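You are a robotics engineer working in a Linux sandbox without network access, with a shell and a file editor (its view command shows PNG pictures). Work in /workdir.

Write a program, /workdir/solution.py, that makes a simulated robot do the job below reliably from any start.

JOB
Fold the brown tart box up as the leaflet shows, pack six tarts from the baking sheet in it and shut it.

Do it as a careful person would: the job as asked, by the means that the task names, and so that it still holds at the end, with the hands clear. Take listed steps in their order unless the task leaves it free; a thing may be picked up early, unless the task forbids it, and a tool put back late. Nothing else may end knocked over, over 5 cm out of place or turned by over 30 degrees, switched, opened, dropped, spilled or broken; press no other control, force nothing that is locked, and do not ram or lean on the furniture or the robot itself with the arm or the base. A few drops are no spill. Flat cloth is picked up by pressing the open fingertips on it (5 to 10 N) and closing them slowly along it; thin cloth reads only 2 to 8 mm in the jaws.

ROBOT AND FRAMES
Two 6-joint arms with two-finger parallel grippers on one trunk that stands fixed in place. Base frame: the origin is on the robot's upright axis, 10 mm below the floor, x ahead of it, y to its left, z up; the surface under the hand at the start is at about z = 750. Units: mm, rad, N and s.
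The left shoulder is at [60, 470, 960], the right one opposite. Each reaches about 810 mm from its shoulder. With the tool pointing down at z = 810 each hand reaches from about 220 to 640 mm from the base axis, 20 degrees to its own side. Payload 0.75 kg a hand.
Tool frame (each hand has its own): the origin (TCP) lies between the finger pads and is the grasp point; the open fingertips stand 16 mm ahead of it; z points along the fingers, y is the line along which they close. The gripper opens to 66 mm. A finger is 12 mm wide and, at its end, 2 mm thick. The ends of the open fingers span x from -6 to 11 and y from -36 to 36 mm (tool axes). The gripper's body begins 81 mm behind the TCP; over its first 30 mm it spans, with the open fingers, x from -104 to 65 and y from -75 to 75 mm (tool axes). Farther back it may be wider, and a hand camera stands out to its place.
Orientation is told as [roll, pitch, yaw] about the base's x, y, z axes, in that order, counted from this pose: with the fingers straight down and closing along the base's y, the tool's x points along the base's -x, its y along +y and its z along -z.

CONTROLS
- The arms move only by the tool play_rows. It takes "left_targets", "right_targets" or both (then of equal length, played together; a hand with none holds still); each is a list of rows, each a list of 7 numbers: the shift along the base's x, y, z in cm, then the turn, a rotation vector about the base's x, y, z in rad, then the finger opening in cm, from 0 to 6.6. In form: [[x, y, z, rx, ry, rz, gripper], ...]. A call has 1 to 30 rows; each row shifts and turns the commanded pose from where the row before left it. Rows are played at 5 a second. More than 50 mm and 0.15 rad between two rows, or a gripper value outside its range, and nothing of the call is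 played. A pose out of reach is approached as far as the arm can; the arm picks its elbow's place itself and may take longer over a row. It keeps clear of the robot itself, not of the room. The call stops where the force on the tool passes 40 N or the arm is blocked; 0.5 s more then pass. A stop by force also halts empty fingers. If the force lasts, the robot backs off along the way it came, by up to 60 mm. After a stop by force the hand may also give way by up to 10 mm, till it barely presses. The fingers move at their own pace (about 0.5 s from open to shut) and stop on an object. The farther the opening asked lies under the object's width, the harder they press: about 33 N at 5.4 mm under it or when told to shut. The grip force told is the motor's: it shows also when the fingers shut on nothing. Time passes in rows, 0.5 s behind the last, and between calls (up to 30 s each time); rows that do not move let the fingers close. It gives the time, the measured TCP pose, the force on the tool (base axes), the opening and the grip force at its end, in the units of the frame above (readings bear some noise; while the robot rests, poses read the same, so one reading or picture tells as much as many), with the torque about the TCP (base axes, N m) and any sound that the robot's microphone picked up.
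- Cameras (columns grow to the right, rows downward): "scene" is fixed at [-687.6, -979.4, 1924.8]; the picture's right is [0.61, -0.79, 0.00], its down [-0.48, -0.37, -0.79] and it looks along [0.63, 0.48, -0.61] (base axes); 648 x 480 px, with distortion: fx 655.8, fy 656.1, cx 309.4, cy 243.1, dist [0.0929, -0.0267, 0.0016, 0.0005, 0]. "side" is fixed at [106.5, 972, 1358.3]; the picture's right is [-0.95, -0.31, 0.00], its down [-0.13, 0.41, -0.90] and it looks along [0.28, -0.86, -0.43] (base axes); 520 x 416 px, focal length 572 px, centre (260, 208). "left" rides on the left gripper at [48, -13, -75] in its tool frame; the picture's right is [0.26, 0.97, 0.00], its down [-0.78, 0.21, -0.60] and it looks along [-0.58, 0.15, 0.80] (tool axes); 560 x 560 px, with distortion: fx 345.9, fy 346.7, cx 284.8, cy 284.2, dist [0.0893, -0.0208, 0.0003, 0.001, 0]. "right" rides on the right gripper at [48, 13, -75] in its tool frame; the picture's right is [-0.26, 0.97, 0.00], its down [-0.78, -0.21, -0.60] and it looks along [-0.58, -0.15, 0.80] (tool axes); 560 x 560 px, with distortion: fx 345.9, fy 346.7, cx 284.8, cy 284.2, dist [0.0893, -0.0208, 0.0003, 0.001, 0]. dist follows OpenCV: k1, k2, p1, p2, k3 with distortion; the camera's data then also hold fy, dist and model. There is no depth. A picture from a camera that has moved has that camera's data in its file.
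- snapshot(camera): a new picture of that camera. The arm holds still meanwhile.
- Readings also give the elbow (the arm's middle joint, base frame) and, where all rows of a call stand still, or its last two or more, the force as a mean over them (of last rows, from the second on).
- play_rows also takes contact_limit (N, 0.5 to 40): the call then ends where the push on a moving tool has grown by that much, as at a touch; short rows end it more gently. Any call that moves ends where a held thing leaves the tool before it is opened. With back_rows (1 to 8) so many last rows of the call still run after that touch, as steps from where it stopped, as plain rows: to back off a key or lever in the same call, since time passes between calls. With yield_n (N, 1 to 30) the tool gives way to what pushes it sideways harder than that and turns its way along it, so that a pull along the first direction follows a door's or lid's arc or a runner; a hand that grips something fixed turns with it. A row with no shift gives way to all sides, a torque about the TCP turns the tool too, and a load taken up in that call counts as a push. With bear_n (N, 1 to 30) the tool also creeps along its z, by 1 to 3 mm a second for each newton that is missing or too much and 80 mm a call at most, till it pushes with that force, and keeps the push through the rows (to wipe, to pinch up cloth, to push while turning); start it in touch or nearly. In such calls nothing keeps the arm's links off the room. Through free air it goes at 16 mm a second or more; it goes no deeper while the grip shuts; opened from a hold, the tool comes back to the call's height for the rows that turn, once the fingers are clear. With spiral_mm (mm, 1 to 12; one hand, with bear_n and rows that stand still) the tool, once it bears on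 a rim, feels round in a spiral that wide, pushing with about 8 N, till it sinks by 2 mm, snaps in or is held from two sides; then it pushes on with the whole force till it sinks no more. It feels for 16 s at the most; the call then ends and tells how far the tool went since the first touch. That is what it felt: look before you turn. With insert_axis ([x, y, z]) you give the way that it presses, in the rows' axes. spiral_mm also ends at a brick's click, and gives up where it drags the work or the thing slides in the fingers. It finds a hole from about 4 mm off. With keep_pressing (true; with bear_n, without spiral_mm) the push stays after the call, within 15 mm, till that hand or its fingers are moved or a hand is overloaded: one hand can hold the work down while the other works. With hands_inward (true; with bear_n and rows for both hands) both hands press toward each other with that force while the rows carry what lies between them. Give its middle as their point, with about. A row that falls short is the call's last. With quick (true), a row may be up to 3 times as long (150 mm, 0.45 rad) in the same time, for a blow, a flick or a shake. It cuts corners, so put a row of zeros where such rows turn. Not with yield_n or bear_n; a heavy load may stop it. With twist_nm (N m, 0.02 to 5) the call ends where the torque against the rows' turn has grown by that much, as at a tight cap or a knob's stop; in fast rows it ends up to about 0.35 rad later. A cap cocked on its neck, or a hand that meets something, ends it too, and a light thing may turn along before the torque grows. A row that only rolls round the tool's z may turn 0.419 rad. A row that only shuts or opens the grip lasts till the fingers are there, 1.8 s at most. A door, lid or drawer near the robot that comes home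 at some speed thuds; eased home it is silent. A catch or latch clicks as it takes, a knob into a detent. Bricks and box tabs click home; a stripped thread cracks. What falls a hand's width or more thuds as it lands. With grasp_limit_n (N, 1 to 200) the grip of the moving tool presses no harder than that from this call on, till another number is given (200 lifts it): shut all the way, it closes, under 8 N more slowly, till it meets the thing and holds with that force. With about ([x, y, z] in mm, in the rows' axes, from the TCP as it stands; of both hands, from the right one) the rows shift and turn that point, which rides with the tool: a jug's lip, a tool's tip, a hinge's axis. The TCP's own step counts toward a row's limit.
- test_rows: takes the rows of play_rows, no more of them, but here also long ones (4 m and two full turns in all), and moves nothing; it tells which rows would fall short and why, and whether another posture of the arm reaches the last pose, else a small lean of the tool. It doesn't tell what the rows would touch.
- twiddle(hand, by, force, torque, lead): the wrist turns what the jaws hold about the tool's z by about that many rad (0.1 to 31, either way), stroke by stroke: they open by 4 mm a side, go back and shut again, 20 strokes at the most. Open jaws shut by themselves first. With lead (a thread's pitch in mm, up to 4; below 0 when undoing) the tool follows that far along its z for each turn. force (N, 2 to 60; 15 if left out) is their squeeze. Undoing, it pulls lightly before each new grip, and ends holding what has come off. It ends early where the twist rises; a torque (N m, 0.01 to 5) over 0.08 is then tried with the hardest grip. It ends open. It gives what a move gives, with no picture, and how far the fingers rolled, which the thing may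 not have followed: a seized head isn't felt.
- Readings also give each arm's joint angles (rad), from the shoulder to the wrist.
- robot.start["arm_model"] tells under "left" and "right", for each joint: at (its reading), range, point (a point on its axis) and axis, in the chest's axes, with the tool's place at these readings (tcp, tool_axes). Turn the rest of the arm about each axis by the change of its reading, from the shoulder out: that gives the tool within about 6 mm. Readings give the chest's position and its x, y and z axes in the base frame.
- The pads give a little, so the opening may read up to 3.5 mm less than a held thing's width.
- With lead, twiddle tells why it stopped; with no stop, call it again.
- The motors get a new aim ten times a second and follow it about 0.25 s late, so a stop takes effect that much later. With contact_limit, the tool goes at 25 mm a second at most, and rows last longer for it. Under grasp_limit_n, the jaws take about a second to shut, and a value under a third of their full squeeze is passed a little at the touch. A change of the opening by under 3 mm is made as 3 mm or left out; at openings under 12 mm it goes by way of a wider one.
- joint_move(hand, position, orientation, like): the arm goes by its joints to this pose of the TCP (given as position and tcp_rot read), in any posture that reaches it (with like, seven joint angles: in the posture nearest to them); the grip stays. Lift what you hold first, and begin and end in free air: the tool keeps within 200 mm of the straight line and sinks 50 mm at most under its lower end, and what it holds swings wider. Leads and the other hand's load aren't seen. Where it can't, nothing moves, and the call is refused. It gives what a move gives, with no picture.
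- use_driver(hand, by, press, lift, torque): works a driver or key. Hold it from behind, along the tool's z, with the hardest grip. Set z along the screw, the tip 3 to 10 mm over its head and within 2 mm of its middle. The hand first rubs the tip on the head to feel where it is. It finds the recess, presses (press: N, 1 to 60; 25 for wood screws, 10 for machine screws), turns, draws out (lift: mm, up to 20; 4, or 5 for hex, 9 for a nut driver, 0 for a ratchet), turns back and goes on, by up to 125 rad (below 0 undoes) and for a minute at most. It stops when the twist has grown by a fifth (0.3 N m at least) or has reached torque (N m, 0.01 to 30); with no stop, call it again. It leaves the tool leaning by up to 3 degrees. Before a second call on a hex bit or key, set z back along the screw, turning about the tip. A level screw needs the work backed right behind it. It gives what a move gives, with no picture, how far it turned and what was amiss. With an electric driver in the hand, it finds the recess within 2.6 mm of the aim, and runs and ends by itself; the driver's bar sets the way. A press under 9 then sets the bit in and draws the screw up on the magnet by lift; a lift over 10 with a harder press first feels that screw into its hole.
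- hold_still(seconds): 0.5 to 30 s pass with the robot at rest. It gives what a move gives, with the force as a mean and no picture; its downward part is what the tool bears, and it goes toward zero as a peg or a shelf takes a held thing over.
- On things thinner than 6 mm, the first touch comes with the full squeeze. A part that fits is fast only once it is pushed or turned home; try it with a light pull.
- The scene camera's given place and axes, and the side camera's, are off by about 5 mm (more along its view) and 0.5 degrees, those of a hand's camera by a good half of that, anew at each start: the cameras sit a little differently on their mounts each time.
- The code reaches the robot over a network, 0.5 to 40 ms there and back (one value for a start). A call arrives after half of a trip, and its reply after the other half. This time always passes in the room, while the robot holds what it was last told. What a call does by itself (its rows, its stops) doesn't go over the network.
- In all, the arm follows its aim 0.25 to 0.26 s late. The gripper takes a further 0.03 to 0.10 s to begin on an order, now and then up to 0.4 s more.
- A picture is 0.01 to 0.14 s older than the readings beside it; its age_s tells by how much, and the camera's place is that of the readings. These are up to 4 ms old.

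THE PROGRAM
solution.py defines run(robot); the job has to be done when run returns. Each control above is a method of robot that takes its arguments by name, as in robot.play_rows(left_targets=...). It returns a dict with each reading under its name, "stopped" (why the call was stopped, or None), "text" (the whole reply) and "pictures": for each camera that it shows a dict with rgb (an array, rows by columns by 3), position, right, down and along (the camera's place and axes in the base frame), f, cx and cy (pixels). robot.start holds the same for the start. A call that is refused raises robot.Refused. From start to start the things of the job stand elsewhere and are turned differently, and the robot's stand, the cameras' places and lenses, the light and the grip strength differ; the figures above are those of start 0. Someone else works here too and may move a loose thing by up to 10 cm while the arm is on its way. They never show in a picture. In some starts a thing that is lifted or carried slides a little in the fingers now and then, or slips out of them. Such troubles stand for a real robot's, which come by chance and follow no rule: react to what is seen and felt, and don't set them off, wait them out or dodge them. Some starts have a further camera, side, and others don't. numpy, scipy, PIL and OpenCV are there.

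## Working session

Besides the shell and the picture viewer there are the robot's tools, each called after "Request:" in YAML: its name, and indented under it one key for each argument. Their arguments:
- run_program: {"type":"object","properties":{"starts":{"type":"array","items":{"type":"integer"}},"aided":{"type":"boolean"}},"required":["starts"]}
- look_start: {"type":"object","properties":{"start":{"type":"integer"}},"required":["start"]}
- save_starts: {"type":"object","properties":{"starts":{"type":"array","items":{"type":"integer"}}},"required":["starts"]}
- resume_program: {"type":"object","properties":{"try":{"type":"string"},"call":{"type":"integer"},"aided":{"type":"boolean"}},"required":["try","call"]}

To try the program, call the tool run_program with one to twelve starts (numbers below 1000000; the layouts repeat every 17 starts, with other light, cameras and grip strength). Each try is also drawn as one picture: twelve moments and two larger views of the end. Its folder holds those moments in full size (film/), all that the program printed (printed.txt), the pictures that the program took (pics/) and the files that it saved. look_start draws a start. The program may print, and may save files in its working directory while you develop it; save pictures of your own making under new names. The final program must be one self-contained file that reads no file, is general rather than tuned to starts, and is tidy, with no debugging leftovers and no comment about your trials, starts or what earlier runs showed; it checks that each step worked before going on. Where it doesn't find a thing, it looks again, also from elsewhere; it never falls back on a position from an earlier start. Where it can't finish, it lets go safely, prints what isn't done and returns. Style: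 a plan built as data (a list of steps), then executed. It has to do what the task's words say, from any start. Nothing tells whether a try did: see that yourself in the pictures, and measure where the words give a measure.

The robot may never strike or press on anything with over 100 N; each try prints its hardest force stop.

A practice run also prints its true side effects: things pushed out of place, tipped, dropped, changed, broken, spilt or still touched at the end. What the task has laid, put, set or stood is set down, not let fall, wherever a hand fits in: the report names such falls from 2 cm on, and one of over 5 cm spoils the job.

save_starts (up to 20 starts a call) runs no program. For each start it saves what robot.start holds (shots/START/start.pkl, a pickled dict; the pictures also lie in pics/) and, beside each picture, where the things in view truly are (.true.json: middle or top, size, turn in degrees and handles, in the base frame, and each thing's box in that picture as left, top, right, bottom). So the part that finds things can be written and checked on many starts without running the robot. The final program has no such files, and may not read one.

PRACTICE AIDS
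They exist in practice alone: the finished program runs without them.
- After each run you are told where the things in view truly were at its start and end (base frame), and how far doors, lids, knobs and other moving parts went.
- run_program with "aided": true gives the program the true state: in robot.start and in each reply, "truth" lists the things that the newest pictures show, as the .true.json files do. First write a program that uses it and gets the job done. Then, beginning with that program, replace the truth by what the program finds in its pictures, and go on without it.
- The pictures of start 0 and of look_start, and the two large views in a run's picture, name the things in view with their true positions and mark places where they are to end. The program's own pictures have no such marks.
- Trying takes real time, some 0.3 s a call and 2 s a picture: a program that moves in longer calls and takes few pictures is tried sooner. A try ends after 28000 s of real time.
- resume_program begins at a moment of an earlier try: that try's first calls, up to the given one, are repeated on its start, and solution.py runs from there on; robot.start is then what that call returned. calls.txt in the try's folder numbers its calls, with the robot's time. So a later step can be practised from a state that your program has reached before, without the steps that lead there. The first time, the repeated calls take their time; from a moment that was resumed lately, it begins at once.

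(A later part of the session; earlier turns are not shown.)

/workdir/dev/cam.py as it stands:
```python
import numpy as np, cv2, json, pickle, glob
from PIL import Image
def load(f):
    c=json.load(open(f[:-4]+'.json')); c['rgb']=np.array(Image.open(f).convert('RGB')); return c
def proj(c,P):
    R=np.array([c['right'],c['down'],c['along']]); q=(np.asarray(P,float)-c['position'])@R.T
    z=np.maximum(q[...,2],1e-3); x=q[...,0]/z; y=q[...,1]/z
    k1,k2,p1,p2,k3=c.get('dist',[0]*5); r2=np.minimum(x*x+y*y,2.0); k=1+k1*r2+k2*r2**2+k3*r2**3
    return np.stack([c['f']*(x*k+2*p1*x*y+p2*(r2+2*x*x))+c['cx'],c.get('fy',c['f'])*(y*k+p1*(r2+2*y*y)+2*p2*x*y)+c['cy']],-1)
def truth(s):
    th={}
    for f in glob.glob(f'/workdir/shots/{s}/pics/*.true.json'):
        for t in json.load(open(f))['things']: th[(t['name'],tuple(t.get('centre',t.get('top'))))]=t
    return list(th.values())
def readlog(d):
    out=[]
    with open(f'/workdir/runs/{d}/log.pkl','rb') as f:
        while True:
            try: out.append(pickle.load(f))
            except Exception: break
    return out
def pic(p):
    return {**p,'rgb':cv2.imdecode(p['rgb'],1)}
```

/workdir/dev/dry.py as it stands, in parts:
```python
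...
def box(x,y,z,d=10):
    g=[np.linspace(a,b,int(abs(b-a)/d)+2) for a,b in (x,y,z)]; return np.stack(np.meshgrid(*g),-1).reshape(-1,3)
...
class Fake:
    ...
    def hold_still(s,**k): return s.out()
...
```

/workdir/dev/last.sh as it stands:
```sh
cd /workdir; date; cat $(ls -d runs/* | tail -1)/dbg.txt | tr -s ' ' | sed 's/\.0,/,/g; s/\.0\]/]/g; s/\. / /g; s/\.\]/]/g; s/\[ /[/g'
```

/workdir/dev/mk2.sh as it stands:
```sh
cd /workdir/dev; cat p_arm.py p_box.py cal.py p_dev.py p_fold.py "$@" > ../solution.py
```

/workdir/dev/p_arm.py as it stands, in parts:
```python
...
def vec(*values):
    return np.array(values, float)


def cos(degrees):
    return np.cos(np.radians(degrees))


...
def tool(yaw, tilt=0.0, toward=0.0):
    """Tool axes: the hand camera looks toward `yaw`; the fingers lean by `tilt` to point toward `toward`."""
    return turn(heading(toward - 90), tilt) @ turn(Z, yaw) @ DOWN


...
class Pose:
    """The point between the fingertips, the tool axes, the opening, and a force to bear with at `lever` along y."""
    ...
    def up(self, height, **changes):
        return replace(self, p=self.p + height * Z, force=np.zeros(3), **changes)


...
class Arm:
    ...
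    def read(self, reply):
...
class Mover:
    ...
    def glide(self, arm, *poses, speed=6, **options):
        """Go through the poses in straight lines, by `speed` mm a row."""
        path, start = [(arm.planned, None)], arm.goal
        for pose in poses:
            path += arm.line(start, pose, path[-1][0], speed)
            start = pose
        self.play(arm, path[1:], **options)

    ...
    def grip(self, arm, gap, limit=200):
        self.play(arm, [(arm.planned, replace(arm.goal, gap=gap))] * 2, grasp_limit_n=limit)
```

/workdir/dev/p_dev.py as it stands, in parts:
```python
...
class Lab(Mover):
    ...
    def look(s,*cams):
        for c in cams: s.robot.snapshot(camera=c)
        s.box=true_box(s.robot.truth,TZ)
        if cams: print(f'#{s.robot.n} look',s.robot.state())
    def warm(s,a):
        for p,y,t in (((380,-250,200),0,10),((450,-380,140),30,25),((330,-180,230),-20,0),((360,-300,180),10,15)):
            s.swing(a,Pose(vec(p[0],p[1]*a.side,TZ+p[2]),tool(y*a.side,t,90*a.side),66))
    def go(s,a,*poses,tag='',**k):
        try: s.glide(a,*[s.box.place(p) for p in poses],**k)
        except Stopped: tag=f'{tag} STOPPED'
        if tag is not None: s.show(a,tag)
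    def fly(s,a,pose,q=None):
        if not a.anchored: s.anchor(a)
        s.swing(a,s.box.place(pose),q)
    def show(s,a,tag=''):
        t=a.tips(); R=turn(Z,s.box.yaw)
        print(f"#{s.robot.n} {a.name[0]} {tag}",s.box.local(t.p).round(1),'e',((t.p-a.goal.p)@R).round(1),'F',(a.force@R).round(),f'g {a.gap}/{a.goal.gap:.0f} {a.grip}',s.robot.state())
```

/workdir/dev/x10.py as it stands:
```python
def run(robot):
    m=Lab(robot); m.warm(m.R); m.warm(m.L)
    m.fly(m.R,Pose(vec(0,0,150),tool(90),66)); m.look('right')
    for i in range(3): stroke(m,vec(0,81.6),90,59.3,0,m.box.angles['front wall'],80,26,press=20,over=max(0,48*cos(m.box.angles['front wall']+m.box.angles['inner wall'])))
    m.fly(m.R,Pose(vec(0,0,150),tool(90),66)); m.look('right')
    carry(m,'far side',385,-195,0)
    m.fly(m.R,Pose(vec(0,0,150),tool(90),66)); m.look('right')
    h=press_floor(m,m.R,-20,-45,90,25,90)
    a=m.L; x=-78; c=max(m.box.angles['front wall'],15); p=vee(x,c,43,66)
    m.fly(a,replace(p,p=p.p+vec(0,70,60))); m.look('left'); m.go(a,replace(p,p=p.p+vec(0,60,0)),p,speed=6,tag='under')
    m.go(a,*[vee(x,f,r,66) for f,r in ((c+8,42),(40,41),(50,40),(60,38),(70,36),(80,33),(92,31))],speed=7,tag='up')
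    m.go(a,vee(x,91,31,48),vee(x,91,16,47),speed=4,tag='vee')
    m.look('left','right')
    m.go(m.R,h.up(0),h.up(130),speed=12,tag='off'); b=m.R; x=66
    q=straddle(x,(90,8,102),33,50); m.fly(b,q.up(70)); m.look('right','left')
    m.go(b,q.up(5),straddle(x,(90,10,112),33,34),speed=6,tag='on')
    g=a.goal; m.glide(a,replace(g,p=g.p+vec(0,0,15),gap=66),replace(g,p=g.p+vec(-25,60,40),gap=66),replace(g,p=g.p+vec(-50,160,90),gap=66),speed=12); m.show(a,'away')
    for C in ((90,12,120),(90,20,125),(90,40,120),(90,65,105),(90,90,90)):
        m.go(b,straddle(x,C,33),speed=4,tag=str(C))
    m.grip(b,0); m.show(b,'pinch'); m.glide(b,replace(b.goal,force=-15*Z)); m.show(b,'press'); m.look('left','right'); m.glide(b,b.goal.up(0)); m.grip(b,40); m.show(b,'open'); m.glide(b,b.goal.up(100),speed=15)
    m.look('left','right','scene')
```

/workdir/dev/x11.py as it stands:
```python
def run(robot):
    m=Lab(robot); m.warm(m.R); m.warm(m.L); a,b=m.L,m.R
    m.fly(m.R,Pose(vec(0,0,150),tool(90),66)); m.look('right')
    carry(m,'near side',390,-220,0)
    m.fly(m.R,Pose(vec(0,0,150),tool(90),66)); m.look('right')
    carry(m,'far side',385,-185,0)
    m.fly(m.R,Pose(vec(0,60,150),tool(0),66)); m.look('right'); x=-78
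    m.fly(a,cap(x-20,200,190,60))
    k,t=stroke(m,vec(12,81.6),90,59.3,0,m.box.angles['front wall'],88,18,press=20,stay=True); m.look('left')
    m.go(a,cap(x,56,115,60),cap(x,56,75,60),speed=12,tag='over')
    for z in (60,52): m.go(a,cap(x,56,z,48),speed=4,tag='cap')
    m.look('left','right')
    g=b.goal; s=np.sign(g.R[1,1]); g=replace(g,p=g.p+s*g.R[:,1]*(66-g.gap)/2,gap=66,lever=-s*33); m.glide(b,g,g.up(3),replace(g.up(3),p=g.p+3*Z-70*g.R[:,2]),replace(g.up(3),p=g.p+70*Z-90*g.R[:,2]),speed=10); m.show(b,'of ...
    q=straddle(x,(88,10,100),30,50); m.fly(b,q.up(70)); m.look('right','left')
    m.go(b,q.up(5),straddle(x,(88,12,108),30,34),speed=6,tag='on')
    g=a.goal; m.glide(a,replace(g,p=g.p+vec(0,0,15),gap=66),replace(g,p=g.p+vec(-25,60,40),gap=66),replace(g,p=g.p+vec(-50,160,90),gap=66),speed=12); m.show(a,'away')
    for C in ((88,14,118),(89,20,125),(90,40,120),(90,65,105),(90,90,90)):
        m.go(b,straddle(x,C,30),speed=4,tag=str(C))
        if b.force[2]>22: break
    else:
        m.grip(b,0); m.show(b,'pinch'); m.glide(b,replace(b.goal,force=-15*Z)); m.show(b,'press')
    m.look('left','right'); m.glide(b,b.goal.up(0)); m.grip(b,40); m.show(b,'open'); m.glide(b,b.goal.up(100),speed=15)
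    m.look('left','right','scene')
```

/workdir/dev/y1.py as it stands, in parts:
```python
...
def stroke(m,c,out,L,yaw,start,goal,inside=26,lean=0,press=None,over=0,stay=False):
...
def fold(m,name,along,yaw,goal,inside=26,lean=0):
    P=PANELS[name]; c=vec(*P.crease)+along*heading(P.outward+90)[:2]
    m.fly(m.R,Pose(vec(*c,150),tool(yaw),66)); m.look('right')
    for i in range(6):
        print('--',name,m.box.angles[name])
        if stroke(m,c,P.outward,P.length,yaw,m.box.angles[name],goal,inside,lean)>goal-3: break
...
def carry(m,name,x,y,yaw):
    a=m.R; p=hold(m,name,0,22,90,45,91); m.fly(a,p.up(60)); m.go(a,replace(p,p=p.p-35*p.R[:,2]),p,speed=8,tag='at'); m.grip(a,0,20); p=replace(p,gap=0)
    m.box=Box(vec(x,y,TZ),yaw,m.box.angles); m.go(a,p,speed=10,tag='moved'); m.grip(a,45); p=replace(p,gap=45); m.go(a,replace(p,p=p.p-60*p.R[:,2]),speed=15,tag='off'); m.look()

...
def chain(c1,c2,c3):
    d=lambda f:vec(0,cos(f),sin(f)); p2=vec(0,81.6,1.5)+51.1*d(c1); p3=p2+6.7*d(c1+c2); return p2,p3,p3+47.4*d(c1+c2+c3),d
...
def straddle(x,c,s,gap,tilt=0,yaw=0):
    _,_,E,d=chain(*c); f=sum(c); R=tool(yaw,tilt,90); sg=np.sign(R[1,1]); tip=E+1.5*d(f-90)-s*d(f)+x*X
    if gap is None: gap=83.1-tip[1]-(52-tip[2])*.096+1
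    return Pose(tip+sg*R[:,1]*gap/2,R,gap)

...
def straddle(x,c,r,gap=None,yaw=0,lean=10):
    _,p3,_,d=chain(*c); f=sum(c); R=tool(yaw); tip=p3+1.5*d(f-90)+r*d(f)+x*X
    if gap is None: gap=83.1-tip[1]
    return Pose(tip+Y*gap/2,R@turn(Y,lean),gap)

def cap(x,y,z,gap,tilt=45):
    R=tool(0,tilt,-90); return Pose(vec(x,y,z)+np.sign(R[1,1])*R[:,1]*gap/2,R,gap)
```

```bash
cd /workdir; sh dev/last.sh
```

```text
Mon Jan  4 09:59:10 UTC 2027
#12 look c3=87 FBE=81 NBE=81 NFE=86 FS=78 FFE=79 NS=75 c1=37 c2=10 FW=67 flap=67 NW=71 box=(396, -260, 742, 6, 0)
#14 r at [-107.6 0.1 23.9] e [-1.6 0.1 0.4] F [1 1 4] g 44.9/45 0.1 
#16 r moved [-105.4 0.8 24.2] e [0.7 0.8 0.7] F [-3 -5 2] g 2.1/0 19.8 NS=90 box=(391, -220, 743, 0, 0)
#18 r off [-103.3 -0.4 83.6] e [1.6 -0.4 0.1] F [0 -0 -6] g 44.7/45 0.0 NS=83 box=(391, -220, 742, -1, 0)
#20 look 
#22 r at [107.9 -2.1 25.2] e [1.9 -2.1 1.7] F [1 1 2] g 44.7/45 0.1 
#24 r moved [108.2 -0.2 24 ] e [2.2 -0.2 0.5] F [-10 -6 2] g 2.1/0 20.0 FS=90 FFE=86 c1=35 box=(387, -183, 742, 0, 0)
#26 r off [105.3 0 81.5] e [0.3 0 -2 ] F [1 0 -6] g 44.7/45 0.1 FS=87 FFE=82
#28 look 
#32 r down 18 [12.3 97 2.1] e [0.3 1.4 1.1] F [-6 -5 11] g 65.5/64 0.1 
#34 r [95 41] [8.3 82 16.7] e [-3.7 1.1 -1.4] F [4 8 20] g 39.7/42 0.0 c3=85 NFE=88 FS=83 FFE=88 c1=82 c2=11 box=(389, -196, 742, 3, 0)
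#35 look 
#36 l over [-78.5 78 56.9] e [-0.5 0.8 3.1] F [-2 5 4] g 60.1/60 0.0 NBE=80
#37 l cap [-76.9 72.7 47.5] e [1.1 -0.3 4.5] F [-3 8 4] g 48.1/48 0.1 
#38 l cap [-77 71.4 41 ] e [1 -1.6 6 ] F [-1 5 4] g 48.1/48 0.5 c3=93
#40 look 
#41 r off [11.8 44.5 163.1] e [-0.5 0.7 -1.1] F [0 1 -6] g 65.9/66 0.1 c3=97 NFE=87 FFE=87 c1=74 c2=12 box=(389, -197, 742, 3, 0)
#44 look 
#45 r on [65.6 75.1 48.9] e [-0.4 3.1 2.5] F [7 7 5] g 39.1/34 3.9 c3=107 NFE=88 FS=88 FFE=88 NS=88 c1=78 box=(389, -196, 742, 3, 0)
#46 l away [-119.3 237.1 125.3] e [0.2 0.7 0.3] F [3 -8 -5] g 65.9/66 0.1 c3=109 NFE=89 FFE=89 c1=79 box=(389, -197, 742, 3, 0)
#47 r (88, 14, 118) [65.7 74.3 44.4] e [-0.3 3.7 3.4] F [-2 -0 8] g 29.4/25 6.8 c3=116 FS=90 NS=90 c1=82 box=(389, -198, 742, 3, 0)
#48 r (89, 20, 125) [67.3 75.6 43.9] e [1.3 3.3 8.3] F [-12 -8 10] g 29.0/22 5.7 c3=117 c1=83 box=(391, -196, 742, 3, 0)
#49 r (90, 40, 120) [70.2 78.3 43 ] e [4.2 3.9 13 ] F [-13 -11 15] g 28.6/17 4.7 c3=118 box=(393, -193, 742, 3, 0)
#50 r (90, 65, 105) [69.8 79.3 30.5] e [3.8 3.3 4.3] F [-8 -5 3] g 22.9/14 3.0 c3=133 NFE=90 FFE=90 c1=90 c2=15 box=(393, -190, 742, 3, 0)
#51 r (90, 90, 90) [69 80 29.1] e [3 1.7 6.5] F [-10 -8 7] g 19.5/10 5.3 c3=136 c2=17
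#52 r pinch [68.9 81.9 28.8] e [2.9 3.6 6.2] F [-6 -5 6] g 14.7/0 28.0 c3=133 c1=91 c2=29
#53 r press [69.2 82.4 28.1] e [3.2 4.2 5.5] F [-5 -3 19] g 13.2/0 23.9 c3=131 c2=35
#55 look c3=130 c2=36
#57 r open [64.2 75.7 26.6] e [2.6 4.3 4 ] F [-7 -6 3] g 40.3/40 0.5 c3=123 NS=89 c1=88 c2=22 box=(393, -189, 742, 3, 0)
#61 look c3=91 NFE=86 FS=87 FFE=85 NS=83 c1=50 c2=16 box=(393, -203, 742, 3, 0)
```

```bash
cd /workdir
python3 - <<'E'
s=open('dev/x11.py').read()
s=s.replace("straddle(x,(88,10,100),30,50)","straddle(x,(84,10,100),26,50)").replace("straddle(x,(88,12,108),30,34)","straddle(x,(84,12,112),26,32)")
s=s.replace("""    for C in ((88,14,118),(89,20,125),(90,40,120),(90,65,105),(90,90,90)):
        m.go(b,straddle(x,C,30),speed=4,tag=str(C))""","""    for C,r in (((88,25,108),28),((90,35,110),32),((90,50,110),36),((90,65,105),40),((90,90,90),42)):
        m.go(b,straddle(x,C,r),speed=4,tag=str(C))""")
s=s.replace("m.grip(b,0); m.show(b,'pinch'); m.glide(b,replace(b.goal,force=-15*Z)); m.show(b,'press')","""for i in range(3):
            m.grip(b,0); m.robot.hold_still(seconds=2); m.show(b,'pinch'); m.glide(b,replace(b.goal,force=-15*Z)); m.show(b,'press'); m.glide(b,b.goal.up(0,gap=18)); m.show(b,'ease')""")
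open('dev/x11.py','w').write(s)
E
sh dev/mk2.sh y1.py x11.py; python3 dev/dry.py 5 036_start5
```

```text
ok 71 calls 102 s
```

Request:
resume_program:
  try: "036_start5"
  call: 311
  aided: true

```text
start 5: the program ran to its end; ended at 851 s after 71 calls; force stops 0; side effects: tart box is still touched; tart box front is still touched; tart box inner is still touched; tart box left side is still touched; picture: runs/038_start5/film.png
truly, at the start (base frame, mm): brown tart box middle [398.0, -130.0, 742.0], turned -178.0 degrees; tart middle [463.0, 313.0, 754.0], turned 78.0 degrees; brown tart box inside top [398.0, -132.0, 743.0], turned -178.0 degrees; tart middle [568.0, 272.0, 754.0], turned 41.0 degrees; tart middle [594.0, 202.0, 754.0], turned -33.0 degrees; tart middle [543.0, 341.0, 754.0], turned 115.0 degrees; tart middle [515.0, 173.0, 754.0], turned -70.0 degrees; tart middle [489.0, 243.0, 754.0], turned 4.0 degrees; brown tart box front wall middle [395.0, -23.0, 742.0], turned to -0.0 degrees (shut 90.0, open 0.0); brown tart box wall top middle [394.0, 6.0, 742.0], turned to -0.0 degrees (shut 90.0, open 0.0); brown tart box inner wall middle [393.0, 34.0, 742.0], turned to -0.0 degrees (shut 90.0, open 0.0); brown tart box right front ear middle [263.0, -27.0, 742.0], turned to -0.0 degrees (shut 90.0, open 0.0); brown tart box right side middle [266.0, -134.0, 742.0], turned to 0.0 degrees (shut 90.0, open 0.0); baking sheet middle [529.0, 257.0, 745.0], turned 20.0 degrees; brown tart box left front ear middle [527.0, -19.0, 742.0], turned to -0.0 degrees (shut 90.0, open 0.0); brown tart box left side middle [530.0, -126.0, 742.0], turned to 0.0 degrees (shut 90.0, open 0.0)
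truly, at the end (base frame, mm): brown tart box middle [387.0, -178.0, 838.0], turned -176.0 degrees; tart middle [463.0, 313.0, 754.0], turned 78.0 degrees; brown tart box inside top [387.0, -180.0, 840.0], turned -176.0 degrees; tart middle [568.0, 272.0, 754.0], turned 41.0 degrees; tart middle [594.0, 202.0, 754.0], turned -33.0 degrees; tart middle [543.0, 341.0, 754.0], turned 115.0 degrees; tart middle [515.0, 173.0, 754.0], turned -70.0 degrees; tart middle [489.0, 243.0, 754.0], turned 4.0 degrees; brown tart box left side middle [489.0, -171.0, 879.0], turned to 87.9 degrees (shut 90.0, open 0.0); brown tart box front wall middle [378.0, -94.0, 861.0], turned to 86.3 degrees (shut 90.0, open 0.0); brown tart box inner wall middle [377.0, -113.0, 876.0], turned to 111.4 degrees (shut 90.0, open 0.0); brown tart box wall top middle [374.0, -93.0, 889.0], turned to 25.8 degrees (shut 90.0, open 0.0); brown tart box left back ear middle [466.0, -255.0, 879.0], turned to 80.7 degrees (shut 90.0, open 0.0); brown tart box right front ear middle [301.0, -104.0, 851.0], turned to 89.3 degrees (shut 90.0, open 0.0); brown tart box back wall middle [393.0, -285.0, 841.0], turned to -2.8 degrees (shut 90.0, open 0.0); brown tart box right side middle [277.0, -184.0, 848.0], turned to 88.0 degrees (shut 90.0, open 0.0)
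truly, parts that move: brown tart box front wall turns from 90 (shut) to 0 (open) degrees: -0 at the start, -0 to 91.2 on the way, 86.3 at the end; brown tart box wall top turns from 90 (shut) to 0 (open) degrees: -0 at the start, -0 to 58.6 on the way, 25.8 at the end; brown tart box inner wall turns from 90 (shut) to 0 (open) degrees: -0 at the start, -0 to 127.8 on the way, 111.4 at the end; brown tart box right front ear turns from 90 (shut) to 0 (open) degrees: -0 at the start, -0 to 97.1 on the way, 89.3 at the end; brown tart box right side turns from 90 (shut) to 0 (open) degrees: 0 at the start, 0 to 90.5 on the way, 88 at the end; brown tart box left front ear turns from 90 (shut) to 0 (open) degrees: -0 at the start, -0 to 97.7 on the way, 89.2 at the end; brown tart box left side turns from 90 (shut) to 0 (open) degrees: 0 at the start, 0 to 89.7 on the way, 87.9 at the end; brown tart box left back ear turns from 90 (shut) to 0 (open) degrees: 81 at the start, 80.7 to 81 on the way, 80.7 at the end
```

```bash
cd /workdir; sh dev/last.sh | tail -n +11
```

```text
#32 r down 18 [12.5 96.3 2 ] e [0.5 0.4 0.9] F [-1 -2 14] g 65.1/65 0.1 
#34 r [94 41] [9.9 80.2 17.3] e [-2.1 -1 -1.2] F [3 8 20] g 41.8/42 0.0 NFE=96 FS=83 FFE=96 c1=91 c2=12 box=(385, -188, 742, 1, 0)
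#35 look FFE=97
#36 l over [-80.4 77.6 55.8] e [-2.4 0.4 2 ] F [-3 6 4] g 60.1/60 0.0 NFE=97 FFE=98 NS=82
#37 l cap [-77.7 73 47.2] e [0.3 -0 4.2] F [-4 6 4] g 48.1/48 0.0 
#38 l cap [-77.9 71.8 40.1] e [0.1 -1.2 5.1] F [-3 7 5] g 48.1/48 0.4 c3=88
#40 look 
#41 r off [12.2 34.6 162.8] e [-0.4 -0.3 -1.4] F [-0 1 -6] g 65.9/66 0.0 c3=96 NFE=87 FFE=87 c1=77 box=(385, -189, 742, 1, 0)
#44 look 
#45 r on [66.4 82.2 56.8] e [0.4 3.7 8.7] F [3 4 2] g 33.4/32 0.0 NS=83 box=(386, -187, 742, 1, 0)
#46 l away [-126.4 235.1 124.8] e [-1.2 0.2 -0.2] F [3 -7 -4] g 65.9/66 0.1 c3=98 c1=78
#47 r (88, 25, 108) [66.1 77 50.8] e [0.1 6.1 9.3] F [8 8 1] g 24.6/24 0.3 c3=108 NFE=89 FS=85 FFE=89 NS=85 c1=84 box=(386, -188, 742, 1, 0)
#48 r (90, 35, 110) [67 72.6 37.3] e [1 2 4.5] F [2 1 5] g 24.8/25 1.5 c3=125 NFE=90 FS=86 FFE=90 NS=86 c1=89 c2=15
#49 r (90, 50, 110) [67.9 75.1 33.9] e [1.9 2.2 10.3] F [-8 -7 9] g 20.6/20 3.8 c3=127 FS=87 NS=87 c1=90 c2=23 box=(387, -187, 742, 1, 0)
#50 r (90, 65, 105) [70.4 77.6 28.7] e [4.4 2.5 12.4] F [-11 -10 14] g 19.9/16 5.8 c3=128 c2=27 box=(388, -185, 742, 1, 0)
#51 r (90, 90, 90) [71.6 79.2 22.7] e [5.6 0.9 12.1] F [-9 -8 11] g 19.7/10 4.9 c3=126 c2=33 box=(388, -183, 742, 1, 0)
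#53 r pinch [71.2 83.6 19.9] e [5.2 5.4 9.3] F [-5 -5 7] g 9.0/0 20.0 c3=122 FS=88 NS=88 c1=91 c2=58 box=(387, -184, 742, 1, 0)
#54 r press [71.2 83.7 19.3] e [5.2 5.4 8.7] F [-2 -1 21] g 8.0/0 31.9 c3=121 c1=90
#55 r ease [65.7 80.6 7.1] e [-0.3 2.4 -3.5] F [-6 -5 -1] g 17.4/18 2.2 c3=122 c2=47 box=(384, -184, 742, 2, 0)
#57 r pinch [65.4 81.1 7.2] e [-0.6 2.8 -3.4] F [-2 -3 -0] g 8.4/0 27.4 c3=121 c2=58 box=(383, -186, 743, 1, 0)
#58 r press [66.9 79.6 6.7] e [0.9 1.4 -3.9] F [2 3 12] g 8.4/0 26.5 c2=59 box=(384, -188, 742, 1, 0)
#59 r ease [65 80.4 6.8] e [-1 2.1 -3.8] F [-4 -2 1] g 18.7/18 1.1 c3=120 c2=49 box=(382, -183, 742, 1, 0)
#61 r pinch [65.1 80.9 7.3] e [-0.9 2.6 -3.3] F [-2 -0 0] g 8.2/0 32.8 c3=122 c2=58 box=(382, -187, 743, 1, 1)
#62 r press [66.6 79.3 6.1] e [0.6 1 -4.5] F [3 4 13] g 8.2/0 32.8 c3=121 box=(383, -188, 742, 1, 0)
#63 r ease [65 79.7 4.2] e [-1 1.5 -6.4] F [-5 -4 0] g 18.3/18 1.6 c2=48 box=(382, -184, 742, 1, 0)
#65 look 
#67 r open [68.1 74.7 4.4] e [-0.9 1.5 -6.2] F [7 5 0] g 40.3/40 0.3 c3=101 NFE=89 FFE=89 c1=86 c2=36 box=(383, -175, 742, 3, 0)
#71 look c3=111 c2=26 c4=-3 box=(387, -178, 838, 4, 9)
```

```bash
cd /workdir
cat >> dev/y1.py <<'E'
def hood(x,c,r,gap,off=0):
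    _,p3,_,d=chain(*c); f=sum(c); t=p3+(1.5+off)*d(f-90)+r*d(f); return cap(x,t[1],t[2],gap)
E
cat > dev/x12.py <<'E'
def run(robot):
    m=Lab(robot); m.warm(m.R); m.warm(m.L); a,b=m.L,m.R
    m.fly(m.R,Pose(vec(0,110,150),tool(0),66)); m.look('right')
    for ins in (2,2,26):
        A=m.box.angles; stroke(m,vec(0,139.4),90,47.4,0,A['wall top']*1.14+A['inner wall'],106,ins)
    for i in range(2): stroke(m,vec(0,81.6),90,59.3,0,m.box.angles['front wall'],80,26,over=max(0,48*cos(m.box.angles['front wall']+m.box.angles['inner wall'])))
    m.fly(m.R,Pose(vec(0,0,150),tool(90),66)); m.look('right')
    carry(m,'near side',390,-220,0)
    m.fly(m.R,Pose(vec(0,0,150),tool(90),66)); m.look('right')
    carry(m,'far side',385,-185,0)
    m.fly(m.R,Pose(vec(0,60,150),tool(0),66)); m.look('right')
E
sh dev/mk2.sh y1.py x12.py; python3 dev/dry.py 5 036_start5 52;  sed -n '263,266p' runs/036_start5/calls.txt
```

```text
ok 65 calls 126 s
263 607.9 s play_rows
264 607.9 s snapshot
265 609.2 s play_rows
266 611.2 s play_rows
```

Request:
resume_program:
  try: "036_start5"
  call: 264
  aided: true

```text
start 5: the program ran to its end; ended at 764 s after 66 calls; force stops 0; side effects: none; picture: runs/039_start5/film.png
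truly, at the start (base frame, mm): brown tart box middle [398.0, -130.0, 742.0], turned -178.0 degrees; tart middle [463.0, 313.0, 754.0], turned 78.0 degrees; brown tart box inside top [398.0, -132.0, 743.0], turned -178.0 degrees; tart middle [568.0, 272.0, 754.0], turned 41.0 degrees; tart middle [594.0, 202.0, 754.0], turned -33.0 degrees; tart middle [543.0, 341.0, 754.0], turned 115.0 degrees; tart middle [515.0, 173.0, 754.0], turned -70.0 degrees; tart middle [489.0, 243.0, 754.0], turned 4.0 degrees; brown tart box front wall middle [395.0, -23.0, 742.0], turned to -0.0 degrees (shut 90.0, open 0.0); brown tart box wall top middle [394.0, 6.0, 742.0], turned to -0.0 degrees (shut 90.0, open 0.0); brown tart box inner wall middle [393.0, 34.0, 742.0], turned to -0.0 degrees (shut 90.0, open 0.0); brown tart box right front ear middle [263.0, -27.0, 742.0], turned to -0.0 degrees (shut 90.0, open 0.0); brown tart box right side middle [266.0, -134.0, 742.0], turned to 0.0 degrees (shut 90.0, open 0.0); baking sheet middle [529.0, 257.0, 745.0], turned 20.0 degrees; brown tart box left front ear middle [527.0, -19.0, 742.0], turned to -0.0 degrees (shut 90.0, open 0.0); brown tart box left side middle [530.0, -126.0, 742.0], turned to 0.0 degrees (shut 90.0, open 0.0)
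truly, at the end (base frame, mm): brown tart box middle [384.0, -182.0, 742.0], turned -180.0 degrees; tart middle [463.0, 313.0, 754.0], turned 78.0 degrees; brown tart box inside top [384.0, -184.0, 743.0], turned -180.0 degrees; tart middle [568.0, 272.0, 754.0], turned 41.0 degrees; tart middle [594.0, 202.0, 754.0], turned -33.0 degrees; tart middle [543.0, 341.0, 754.0], turned 115.0 degrees; tart middle [515.0, 173.0, 754.0], turned -70.0 degrees; tart middle [489.0, 243.0, 754.0], turned 4.0 degrees; brown tart box right front ear middle [303.0, -101.0, 770.0], turned to 85.2 degrees (shut 90.0, open 0.0); brown tart box left front ear middle [463.0, -98.0, 768.0], turned to 78.0 degrees (shut 90.0, open 0.0); brown tart box front wall middle [384.0, -75.0, 742.0], turned to 0.1 degrees (shut 90.0, open 0.0); brown tart box inner wall middle [384.0, -25.0, 759.0], turned to 45.1 degrees (shut 90.0, open 0.0); brown tart box wall top middle [384.0, -46.0, 742.0], turned to -0.9 degrees (shut 90.0, open 0.0); brown tart box right side middle [274.0, -182.0, 767.0], turned to 83.2 degrees (shut 90.0, open 0.0); brown tart box left side middle [492.0, -182.0, 767.0], turned to 87.5 degrees (shut 90.0, open 0.0); brown tart box right back ear middle [303.0, -265.0, 770.0], turned to 80.8 degrees (shut 90.0, open 0.0)
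truly, parts that move: brown tart box front wall turns from 90 (shut) to 0 (open) degrees: -0 at the start, -0.1 to 0.2 on the way, 0.1 at the end; brown tart box wall top turns from 90 (shut) to 0 (open) degrees: -0 at the start, -0.9 to 11.8 on the way, -0.9 at the end; brown tart box inner wall turns from 90 (shut) to 0 (open) degrees: -0 at the start, -0 to 99.5 on the way, 45.1 at the end; brown tart box right front ear turns from 90 (shut) to 0 (open) degrees: -0 at the start, -11 to 149.3 on the way, 85.2 at the end; brown tart box right side turns from 90 (shut) to 0 (open) degrees: 0 at the start, 0 to 91.4 on the way, 83.2 at the end; brown tart box left front ear turns from 90 (shut) to 0 (open) degrees: -0 at the start, -11.5 to 137.1 on the way, 78 at the end; brown tart box left side turns from 90 (shut) to 0 (open) degrees: 0 at the start, 0 to 90.7 on the way, 87.5 at the end; brown tart box back wall turns from 90 (shut) to 0 (open) degrees: 0 at the start, -0.2 to 0 on the way, 0 at the end
```

```bash
cd /workdir; sh dev/last.sh
```

```text
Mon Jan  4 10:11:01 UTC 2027
#12 look FFE=78 NFE=85 FS=85 NS=75 FBE=81 NBE=81 FW=68 flap=67 NW=71 box=(387, -235, 742, -1, 0)
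#15 r down 2 [-0.3 164.5 1.9] e [-0.3 -0 0.6] F [-2 -4 13] g 54.2/54 0.1 
#17 r [48 44] [-0.4 153.4 21.2] e [-0.4 -1.2 1.3] F [1 5 22] g 48.3/36 7.2 c2=9 c3=38 box=(389, -237, 742, 0, 0)
#19 r free [-0.1 172.4 76.3] e [-0.1 1 -1.4] F [-7 -10 1] g 65.9/66 0.0 c2=0 c3=18
#22 r down 2 [-0.2 162.3 2 ] e [-0.2 1.4 0.5] F [-4 -2 14] g 47.2/47 0.6 
#24 r [66 44] [-0.1 152.3 18.9] e [-0.1 -0.9 0.4] F [2 8 19] g 42.8/35 5.5 c2=6 c3=58 box=(392, -239, 742, 2, 0)
#26 r free [-0.2 172.6 76.6] e [-0.2 1.2 -1.1] F [-7 -9 0] g 65.9/66 0.1 c2=0 c3=30 box=(392, -240, 742, 1, 0)
#29 r down 26 [2 146.2 2.1] e [2 -0.2 1.1] F [-2 -1 15] g 65.3/66 0.0 
#31 r [102 39] [-0.1 129.6 15.7] e [-0.1 0.3 -0.1] F [4 9 18] g 38.6/37 0.0 c2=12 c3=88 box=(393, -243, 742, 2, 0)
#32 r [106 45] [-0.6 126.5 16 ] e [-0.6 -1.3 -1.1] F [5 10 22] g 35.3/37 0.0 c2=10 c3=97 box=(393, -244, 742, 3, 0)
#34 r free [-0 148.9 77 ] e [-0 1.2 -0.7] F [-7 -8 -0] g 65.5/66 0.0 c2=0 c3=54 box=(393, -245, 742, 2, 0)
#37 r down 1 [1.3 113.2 1.8] e [1.3 0.1 0.8] F [-0 1 11] g 65.5/66 0.2 box=(393, -263, 742, 2, 0)
#39 r [48 45] [-0.9 97.9 20.2] e [-0.9 -3.5 -4 ] F [5 7 17] g 46.4/48 0.1 c2=9 c3=100 box=(393, -266, 742, 3, 0)
#41 r free [1.8 115.1 77.5] e [1.8 0.7 -0.2] F [-7 -7 0] g 65.9/66 0.0 c2=-1 c3=45 box=(394, -281, 742, 2, 0)
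#44 r down 1 [0.7 112.8 2.1] e [0.7 -0.3 1.1] F [-1 -2 12] g 65.5/66 0.1 c3=49 box=(394, -303, 742, 2, 0)
#46 r [48 45] [-2.8 98.2 19.8] e [-2.8 -3.3 -4.4] F [4 7 14] g 45.6/48 0.1 c2=6 c3=98 box=(394, -307, 742, 3, 0)
#48 r free [0.3 115.5 79.3] e [0.3 1.1 1.6] F [-6 -7 2] g 65.5/66 0.1 c2=-1 c3=45 box=(395, -307, 742, 3, 0)
#50 look 
#52 r at [-107.6 1.2 24.1] e [-1.6 1.2 0.6] F [2 1 4] g 44.5/45 0.0 
#54 r moved [-107.6 0.8 22.8] e [-1.6 0.8 -0.7] F [-5 -5 1] g 2.1/0 20.3 NS=91 box=(388, -221, 742, -1, 0)
#56 r off [-104.3 1 85.2] e [0.7 1 1.7] F [-1 0 -6] g 44.7/45 0.0 NS=83
#58 look 
#60 r at [106.1 -1.5 22.5] e [0.1 -1.5 -1 ] F [1 1 3] g 44.7/45 0.0 
#62 r moved [105.2 0.2 22.5] e [-0.8 0.2 -1 ] F [-10 -8 1] g 2.1/0 21.3 FS=90 box=(384, -182, 742, 0, 0)
#64 r off [105.7 0.9 86.5] e [0.8 0.9 3 ] F [1 -1 -5] g 45.1/45 0.0 FS=88
#66 look 
```

```bash
cd /workdir
cat > dev/x13.py <<'E'
def run(robot):
    global KEY,TZ
    KEY=int([t for t in robot.start['truth'] if t['name']=='brown tart box'][0]['centre'][0]); TZ={398:739,447:731,403:745,359:740}[KEY]
    m=Lab(robot); m.warm(m.R)
    fold(m,'far wing',0,90,140)
E
sh dev/mk2.sh y1.py x13.py; for s in 13 12 7; do python3 dev/dry.py $s 2>&1 | tail -2; done
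```

```text
ok 50 calls 119 s
ok 50 calls 108 s
call 50 slab 140 pitch 0.01
ok 50 calls 112 s
```

Request:
run_program:
  starts: [13,12,7]
  aided: true

```text
start 13: the program ran to its end; ended at 85 s after 30 calls; force stops 0; side effects: none; picture: runs/040_start13/film.png
truly, at the start (base frame, mm): brown tart box middle [447.0, -167.0, 733.0], turned 175.0 degrees; tart middle [484.0, 215.0, 745.0], turned 15.0 degrees; brown tart box inside top [447.0, -169.0, 734.0], turned 175.0 degrees; tart middle [492.0, 292.0, 745.0], turned 89.0 degrees; tart middle [477.0, 138.0, 745.0], turned -59.0 degrees; tart middle [406.0, 300.0, 745.0], turned 52.0 degrees; tart middle [391.0, 146.0, 745.0], turned -96.0 degrees; tart middle [398.0, 223.0, 745.0], turned -22.0 degrees; baking sheet middle [441.0, 219.0, 736.0], turned -6.0 degrees; brown tart box right front ear middle [326.0, -48.0, 733.0], turned to -0.0 degrees (shut 90.0, open 0.0); brown tart box right side middle [316.0, -155.0, 733.0], turned to 0.0 degrees (shut 90.0, open 0.0); brown tart box right back ear middle [306.0, -261.0, 733.0], turned to 0.0 degrees (shut 90.0, open 0.0); brown tart box front wall middle [457.0, -61.0, 733.0], turned to -0.0 degrees (shut 90.0, open 0.0); brown tart box wall top middle [460.0, -32.0, 733.0], turned to -0.0 degrees (shut 90.0, open 0.0); brown tart box inner wall middle [463.0, -4.0, 733.0], turned to -0.0 degrees (shut 90.0, open 0.0); brown tart box back wall middle [437.0, -274.0, 733.0], turned to -0.0 degrees (shut 90.0, open 0.0)
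truly, at the end (base frame, mm): brown tart box middle [440.0, -165.0, 733.0], turned 173.0 degrees; tart middle [484.0, 215.0, 745.0], turned 15.0 degrees; brown tart box inside top [439.0, -167.0, 735.0], turned 173.0 degrees; tart middle [492.0, 292.0, 745.0], turned 89.0 degrees; tart middle [477.0, 138.0, 745.0], turned -59.0 degrees; tart middle [406.0, 300.0, 745.0], turned 52.0 degrees; tart middle [391.0, 146.0, 745.0], turned -96.0 degrees; tart middle [398.0, 223.0, 745.0], turned -22.0 degrees; brown tart box left lid wing middle [516.0, -389.0, 752.0], turned to 81.7 degrees (shut 90.0, open 0.0); brown tart box lid middle [412.0, -373.0, 733.0], turned to 0.0 degrees (shut 90.0, open 0.0); brown tart box left back ear middle [557.0, -288.0, 733.0], turned to 0.0 degrees (shut 90.0, open 0.0); brown tart box lid flap middle [400.0, -469.0, 733.0], turned to 0.1 degrees (shut 90.0, open 0.0); brown tart box back wall middle [426.0, -271.0, 733.0], turned to -0.0 degrees (shut 90.0, open 0.0); brown tart box left side middle [571.0, -182.0, 733.0], turned to 0.0 degrees (shut 90.0, open 0.0); brown tart box right lid wing middle [291.0, -360.0, 733.0], turned to 0.0 degrees (shut 90.0, open 0.0); brown tart box right back ear middle [295.0, -254.0, 733.0], turned to -0.0 degrees (shut 90.0, open 0.0)
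truly, parts that move: brown tart box right front ear turns from 90 (shut) to 0 (open) degrees: -0 at the start, -0 to -0 on the way, -0 at the end; brown tart box right side turns from 90 (shut) to 0 (open) degrees: 0 at the start, 0 to 0 on the way, 0 at the end; brown tart box right back ear turns from 90 (shut) to 0 (open) degrees: 0 at the start, 0 to 0 on the way, -0 at the end; brown tart box front wall turns from 90 (shut) to 0 (open) degrees: -0 at the start, -0 to -0 on the way, -0 at the end; brown tart box wall top turns from 90 (shut) to 0 (open) degrees: -0 at the start, -0 to -0 on the way, -0 at the end; brown tart box inner wall turns from 90 (shut) to 0 (open) degrees: -0 at the start, -0 to -0 on the way, -0 at the end; brown tart box back wall turns from 90 (shut) to 0 (open) degrees: -0 at the start, -0.1 to -0 on the way, -0 at the end; brown tart box lid turns from 90 (shut) to 0 (open) degrees: 0 at the start, 0 to 0.1 on the way, 0 at the end

start 12: the program ran to its end; ended at 78 s after 30 calls; force stops 0; side effects: none; picture: runs/040_start12/film.png
truly, at the start (base frame, mm): brown tart box middle [403.0, -92.0, 746.0], turned 166.0 degrees; tart middle [402.0, 291.0, 759.0], turned -9.0 degrees; brown tart box inside top [402.0, -94.0, 748.0], turned 166.0 degrees; tart middle [411.0, 215.0, 759.0], turned -83.0 degrees; tart middle [486.0, 301.0, 759.0], turned 28.0 degrees; tart middle [477.0, 377.0, 759.0], turned 102.0 degrees; tart middle [495.0, 224.0, 759.0], turned -46.0 degrees; tart middle [393.0, 367.0, 759.0], turned 65.0 degrees; brown tart box right front ear middle [301.0, 44.0, 746.0], turned to -0.0 degrees (shut 90.0, open 0.0); brown tart box front wall middle [429.0, 12.0, 746.0], turned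 to -0.0 degrees (shut 90.0, open 0.0); brown tart box right side middle [275.0, -60.0, 746.0], turned to 0.0 degrees (shut 90.0, open 0.0); brown tart box wall top middle [436.0, 40.0, 746.0], turned to -0.0 degrees (shut 90.0, open 0.0); brown tart box inner wall middle [442.0, 68.0, 746.0], turned to -0.0 degrees (shut 90.0, open 0.0); brown tart box right back ear middle [249.0, -164.0, 746.0], turned to 0.0 degrees (shut 90.0, open 0.0); brown tart box back wall middle [377.0, -196.0, 746.0], turned to -0.0 degrees (shut 90.0, open 0.0); baking sheet middle [444.0, 296.0, 750.0], turned 7.0 degrees
truly, at the end (base frame, mm): brown tart box middle [396.0, -87.0, 746.0], turned 162.0 degrees; tart middle [402.0, 291.0, 759.0], turned -9.0 degrees; brown tart box inside top [396.0, -89.0, 748.0], turned 162.0 degrees; tart middle [411.0, 215.0, 759.0], turned -83.0 degrees; tart middle [486.0, 301.0, 759.0], turned 28.0 degrees; tart middle [477.0, 377.0, 759.0], turned 102.0 degrees; tart middle [495.0, 224.0, 759.0], turned -46.0 degrees; tart middle [393.0, 367.0, 759.0], turned 65.0 degrees; brown tart box left lid wing middle [430.0, -323.0, 766.0], turned to 77.6 degrees (shut 90.0, open 0.0); brown tart box left back ear middle [488.0, -230.0, 746.0], turned to 0.0 degrees (shut 90.0, open 0.0); brown tart box lid middle [330.0, -286.0, 746.0], turned to 0.0 degrees (shut 90.0, open 0.0); brown tart box lid flap middle [300.0, -379.0, 746.0], turned to 0.1 degrees (shut 90.0, open 0.0); brown tart box back wall middle [362.0, -189.0, 746.0], turned to -0.0 degrees (shut 90.0, open 0.0); brown tart box left side middle [522.0, -129.0, 746.0], turned to 0.0 degrees (shut 90.0, open 0.0); brown tart box right lid wing middle [214.0, -251.0, 746.0], turned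 to 0.0 degrees (shut 90.0, open 0.0); brown tart box right back ear middle [237.0, -147.0, 746.0], turned to 0.0 degrees (shut 90.0, open 0.0)
truly, parts that move: brown tart box right front ear turns from 90 (shut) to 0 (open) degrees: -0 at the start, -0 to -0 on the way, -0 at the end; brown tart box front wall turns from 90 (shut) to 0 (open) degrees: -0 at the start, -0 to -0 on the way, -0 at the end; brown tart box right side turns from 90 (shut) to 0 (open) degrees: 0 at the start, 0 to 0 on the way, 0 at the end; brown tart box wall top turns from 90 (shut) to 0 (open) degrees: -0 at the start, -0 to -0 on the way, -0 at the end; brown tart box inner wall turns from 90 (shut) to 0 (open) degrees: -0 at the start, -0 to -0 on the way, -0 at the end; brown tart box right back ear turns from 90 (shut) to 0 (open) degrees: 0 at the start, 0 to 0 on the way, 0 at the end; brown tart box back wall turns from 90 (shut) to 0 (open) degrees: -0 at the start, -0.1 to -0 on the way, -0 at the end; brown tart box lid turns from 90 (shut) to 0 (open) degrees: -0 at the start, -0 to 0.1 on the way, 0 at the end

start 7: the program ran to its end; ended at 83 s after 31 calls; force stops 0; side effects: none; picture: runs/040_start7/film.png
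truly, at the start (base frame, mm): brown tart box middle [359.0, -227.0, 742.0], turned -173.0 degrees; tart middle [471.0, 154.0, 755.0], turned -17.0 degrees; brown tart box inside top [359.0, -229.0, 743.0], turned -173.0 degrees; tart middle [420.0, 87.0, 755.0], turned -91.0 degrees; tart middle [453.0, 274.0, 755.0], turned 20.0 degrees; tart middle [401.0, 207.0, 755.0], turned -54.0 degrees; tart middle [350.0, 140.0, 755.0], turned -128.0 degrees; tart middle [523.0, 220.0, 755.0], turned 57.0 degrees; baking sheet middle [436.0, 180.0, 745.0], turned -38.0 degrees; brown tart box wall top middle [343.0, -92.0, 742.0], turned to -0.0 degrees (shut 90.0, open 0.0); brown tart box inner wall middle [340.0, -64.0, 742.0], turned to -0.0 degrees (shut 90.0, open 0.0); brown tart box front wall middle [347.0, -121.0, 742.0], turned to -0.0 degrees (shut 90.0, open 0.0); brown tart box left front ear middle [478.0, -105.0, 742.0], turned to -0.0 degrees (shut 90.0, open 0.0); brown tart box right front ear middle [216.0, -136.0, 742.0], turned to -0.0 degrees (shut 90.0, open 0.0); brown tart box left side middle [491.0, -212.0, 742.0], turned to 0.0 degrees (shut 90.0, open 0.0); brown tart box right side middle [228.0, -243.0, 742.0], turned to 0.0 degrees (shut 90.0, open 0.0)
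truly, at the end (base frame, mm): brown tart box middle [354.0, -225.0, 742.0], turned -174.0 degrees; tart middle [471.0, 154.0, 755.0], turned -17.0 degrees; brown tart box inside top [354.0, -227.0, 743.0], turned -174.0 degrees; tart middle [420.0, 87.0, 755.0], turned -91.0 degrees; tart middle [453.0, 274.0, 755.0], turned 20.0 degrees; tart middle [401.0, 207.0, 755.0], turned -54.0 degrees; tart middle [350.0, 140.0, 755.0], turned -128.0 degrees; tart middle [523.0, 220.0, 755.0], turned 57.0 degrees; brown tart box left lid wing middle [481.0, -425.0, 761.0], turned to 82.7 degrees (shut 90.0, open 0.0); brown tart box lid middle [376.0, -433.0, 742.0], turned to 0.0 degrees (shut 90.0, open 0.0); brown tart box left back ear middle [496.0, -317.0, 742.0], turned to 0.0 degrees (shut 90.0, open 0.0); brown tart box lid flap middle [387.0, -530.0, 742.0], turned to 0.1 degrees (shut 90.0, open 0.0); brown tart box back wall middle [365.0, -331.0, 742.0], turned to -0.0 degrees (shut 90.0, open 0.0); tart box leaflet middle [659.0, -320.0, 873.0], turned -85.0 degrees; baking sheet middle [436.0, 180.0, 745.0], turned -38.0 degrees; brown tart box left side middle [485.0, -210.0, 742.0], turned to 0.0 degrees (shut 90.0, open 0.0)
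truly, parts that move: brown tart box wall top turns from 90 (shut) to 0 (open) degrees: -0 at the start, -0 to -0 on the way, -0 at the end; brown tart box inner wall turns from 90 (shut) to 0 (open) degrees: -0 at the start, -0 to -0 on the way, -0 at the end; brown tart box front wall turns from 90 (shut) to 0 (open) degrees: -0 at the start, -0 to -0 on the way, -0 at the end; brown tart box left front ear turns from 90 (shut) to 0 (open) degrees: -0 at the start, -0 to -0 on the way, -0 at the end; brown tart box right front ear turns from 90 (shut) to 0 (open) degrees: -0 at the start, -0 to -0 on the way, -0 at the end; brown tart box left side turns from 90 (shut) to 0 (open) degrees: 0 at the start, 0 to 0 on the way, 0 at the end; brown tart box right side turns from 90 (shut) to 0 (open) degrees: 0 at the start, 0 to 0 on the way, 0 at the end; brown tart box back wall turns from 90 (shut) to 0 (open) degrees: -0 at the start, -0 to -0 on the way, -0 at the end
```

```bash
cd /workdir; cat runs/040_*/dbg.txt | tr -s ' ' | grep -v down | cut -c1-150
```

```text
#8 look box=(403.0, -92.0, 746.0, -14, 0)
-- far wing 0.0
#13 r [60. 42.] [ 101.9 -225.5 16.4] e [-3.6 -1.5 -4.4] F [ 9. 3. 13.] g 41.6/41 0.0 FW=7 box=(403.0, -92.0, 746.0, -15, 0)
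#15 r free [ 120.1 -223.2 77.3] e [-0.1 0.8 -0.4] F [-8. -5. 0.] g 65.1/66 0.1 box=(402.0, -91.0, 746.0, -15, 0)
-- far wing 6.7
#20 r [67. 42.] [ 104.9 -225.1 17.8] e [ 0. -1.1 -2.2] F [ 9. 3. 15.] g 43.5/39 5.9 FW=57 box=(402.0, -89.0, 746.0, -17, 0)
#22 r free [ 119.6 -222.5 77.7] e [-0.6 1.5 -0. ] F [-6. -4. 1.] g 64.8/66 0.0 FW=27 box=(398.0, -88.0, 746.0, -17, 0)
-- far wing 27.3
#27 r [99. 38.] [ 90.2 -225.6 13.9] e [-1.6 -1.6 -1.4] F [10. 2. 17.] g 37.8/37 0.0 FW=95 box=(398.0, -88.0, 746.0, -18, 0)
#28 r [140. 45.] [ 80. -225.8 7.7] e [-2.4 -1.8 -1.7] F [10. 2. 22.] g 13.9/15 0.1 FW=137 box=(397.0, -88.0, 746.0, -18, 0)
#30 r free [ 109.1 -223. 77.7] e [-1.1 1. 0. ] F [-7. -4. 0.] g 65.9/66 0.1 FW=78 box=(396.0, -87.0, 746.0, -18, 0)
#8 look box=(447.0, -167.0, 733.0, -5, 0)
-- far wing 0.0
#13 r [60. 42.] [ 102.6 -224.9 17.2] e [-2.9 -0.9 -3.7] F [ 6. 1. 14.] g 40.2/41 0.1 FW=13 box=(447.0, -166.0, 733.0, -6, 0)
#15 r free [ 118.3 -226. 77.2] e [-1.9 -2. -0.5] F [-9. -2. 1.] g 66.0/66 0.1 box=(445.0, -166.0, 733.0, -6, 0)
-- far wing 12.7
#20 r [85. 44.] [ 96.7 -226.3 19.8] e [ 0.2 -2.3 -0.3] F [ 9. 1. 15.] g 44.8/41 5.6 FW=74 box=(442.0, -165.0, 733.0, -7, 0)
#22 r free [ 111.8 -224.5 77.7] e [-1.3 -0.5 0. ] F [-9. -3. 2.] g 64.4/66 0.0 FW=40 box=(441.0, -165.0, 733.0, -7, 0)
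-- far wing 40.1
#27 r [76. 16.] [ 96.9 -224.5 8.8] e [-0.7 -0.5 -0.2] F [11. 2. 13.] g 43.4/42 0.0 FW=74 box=(440.0, -165.0, 733.0, -8, 0)
#28 r [140. 45.] [ 79.6 -224.5 8.1] e [-2.9 -0.5 -1.2] F [ 5. 1. 20.] g 12.6/15 0.2 FW=147
#30 r free [ 107.3 -224.4 78.1] e [-2.9 -0.4 0.4] F [-9. -2. 1.] g 65.7/66 0.0 FW=82 box=(440.0, -165.0, 733.0, -7, 0)
#8 look box=(359.0, -227.0, 742.0, 7, 0)
-- far wing 0.0
#13 r [60. 42.] [ 100.5 -228. 16.5] e [-5. -4. -4.3] F [ 5. 0. 15.] g 38.7/41 0.0 FW=16 box=(355.0, -228.0, 742.0, 6, 0)
#15 r free [ 121.3 -224.9 78. ] e [ 1.1 -0.9 0.3] F [-8. 0. 1.] g 65.3/66 0.0 box=(356.0, -227.0, 742.0, 6, 0)
-- far wing 16.1
#20 r [88. 43.] [ 94.2 -225.6 19. ] e [-1. -1.6 -0.1] F [ 6. 1. 17.] g 45.1/41 4.4 FW=82 box=(351.0, -227.0, 742.0, 6, 0)
#22 r free [ 112.1 -224.3 78.3] e [ 0.1 -0.3 0.6] F [-7. 1. 0.] g 65.9/66 0.0 FW=45 box=(352.0, -227.0, 742.0, 6, 0)
-- far wing 44.7
#27 r [75. 12.] [ 95.2 -224.2 7.1] e [-2.1 -0.2 -0.3] F [11. -1. 12.] g 40.6/41 0.1 FW=77 box=(351.0, -227.0, 742.0, 6, 0)
#28 r [140. 45.] [ 79.4 -224.7 8.7] e [-3. -0.7 -0.6] F [ 6. 0. 24.] g 14.4/15 0.1 FW=144 box=(350.0, -227.0, 742.0, 6, 0)
#31 r free [ 110.4 -224.1 78.5] e [ 0.2 -0.1 0.8] F [-7. 0. 1.] g 65.9/66 0.1 FW=83 box=(354.0, -225.0, 742.0, 6, 0)
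```

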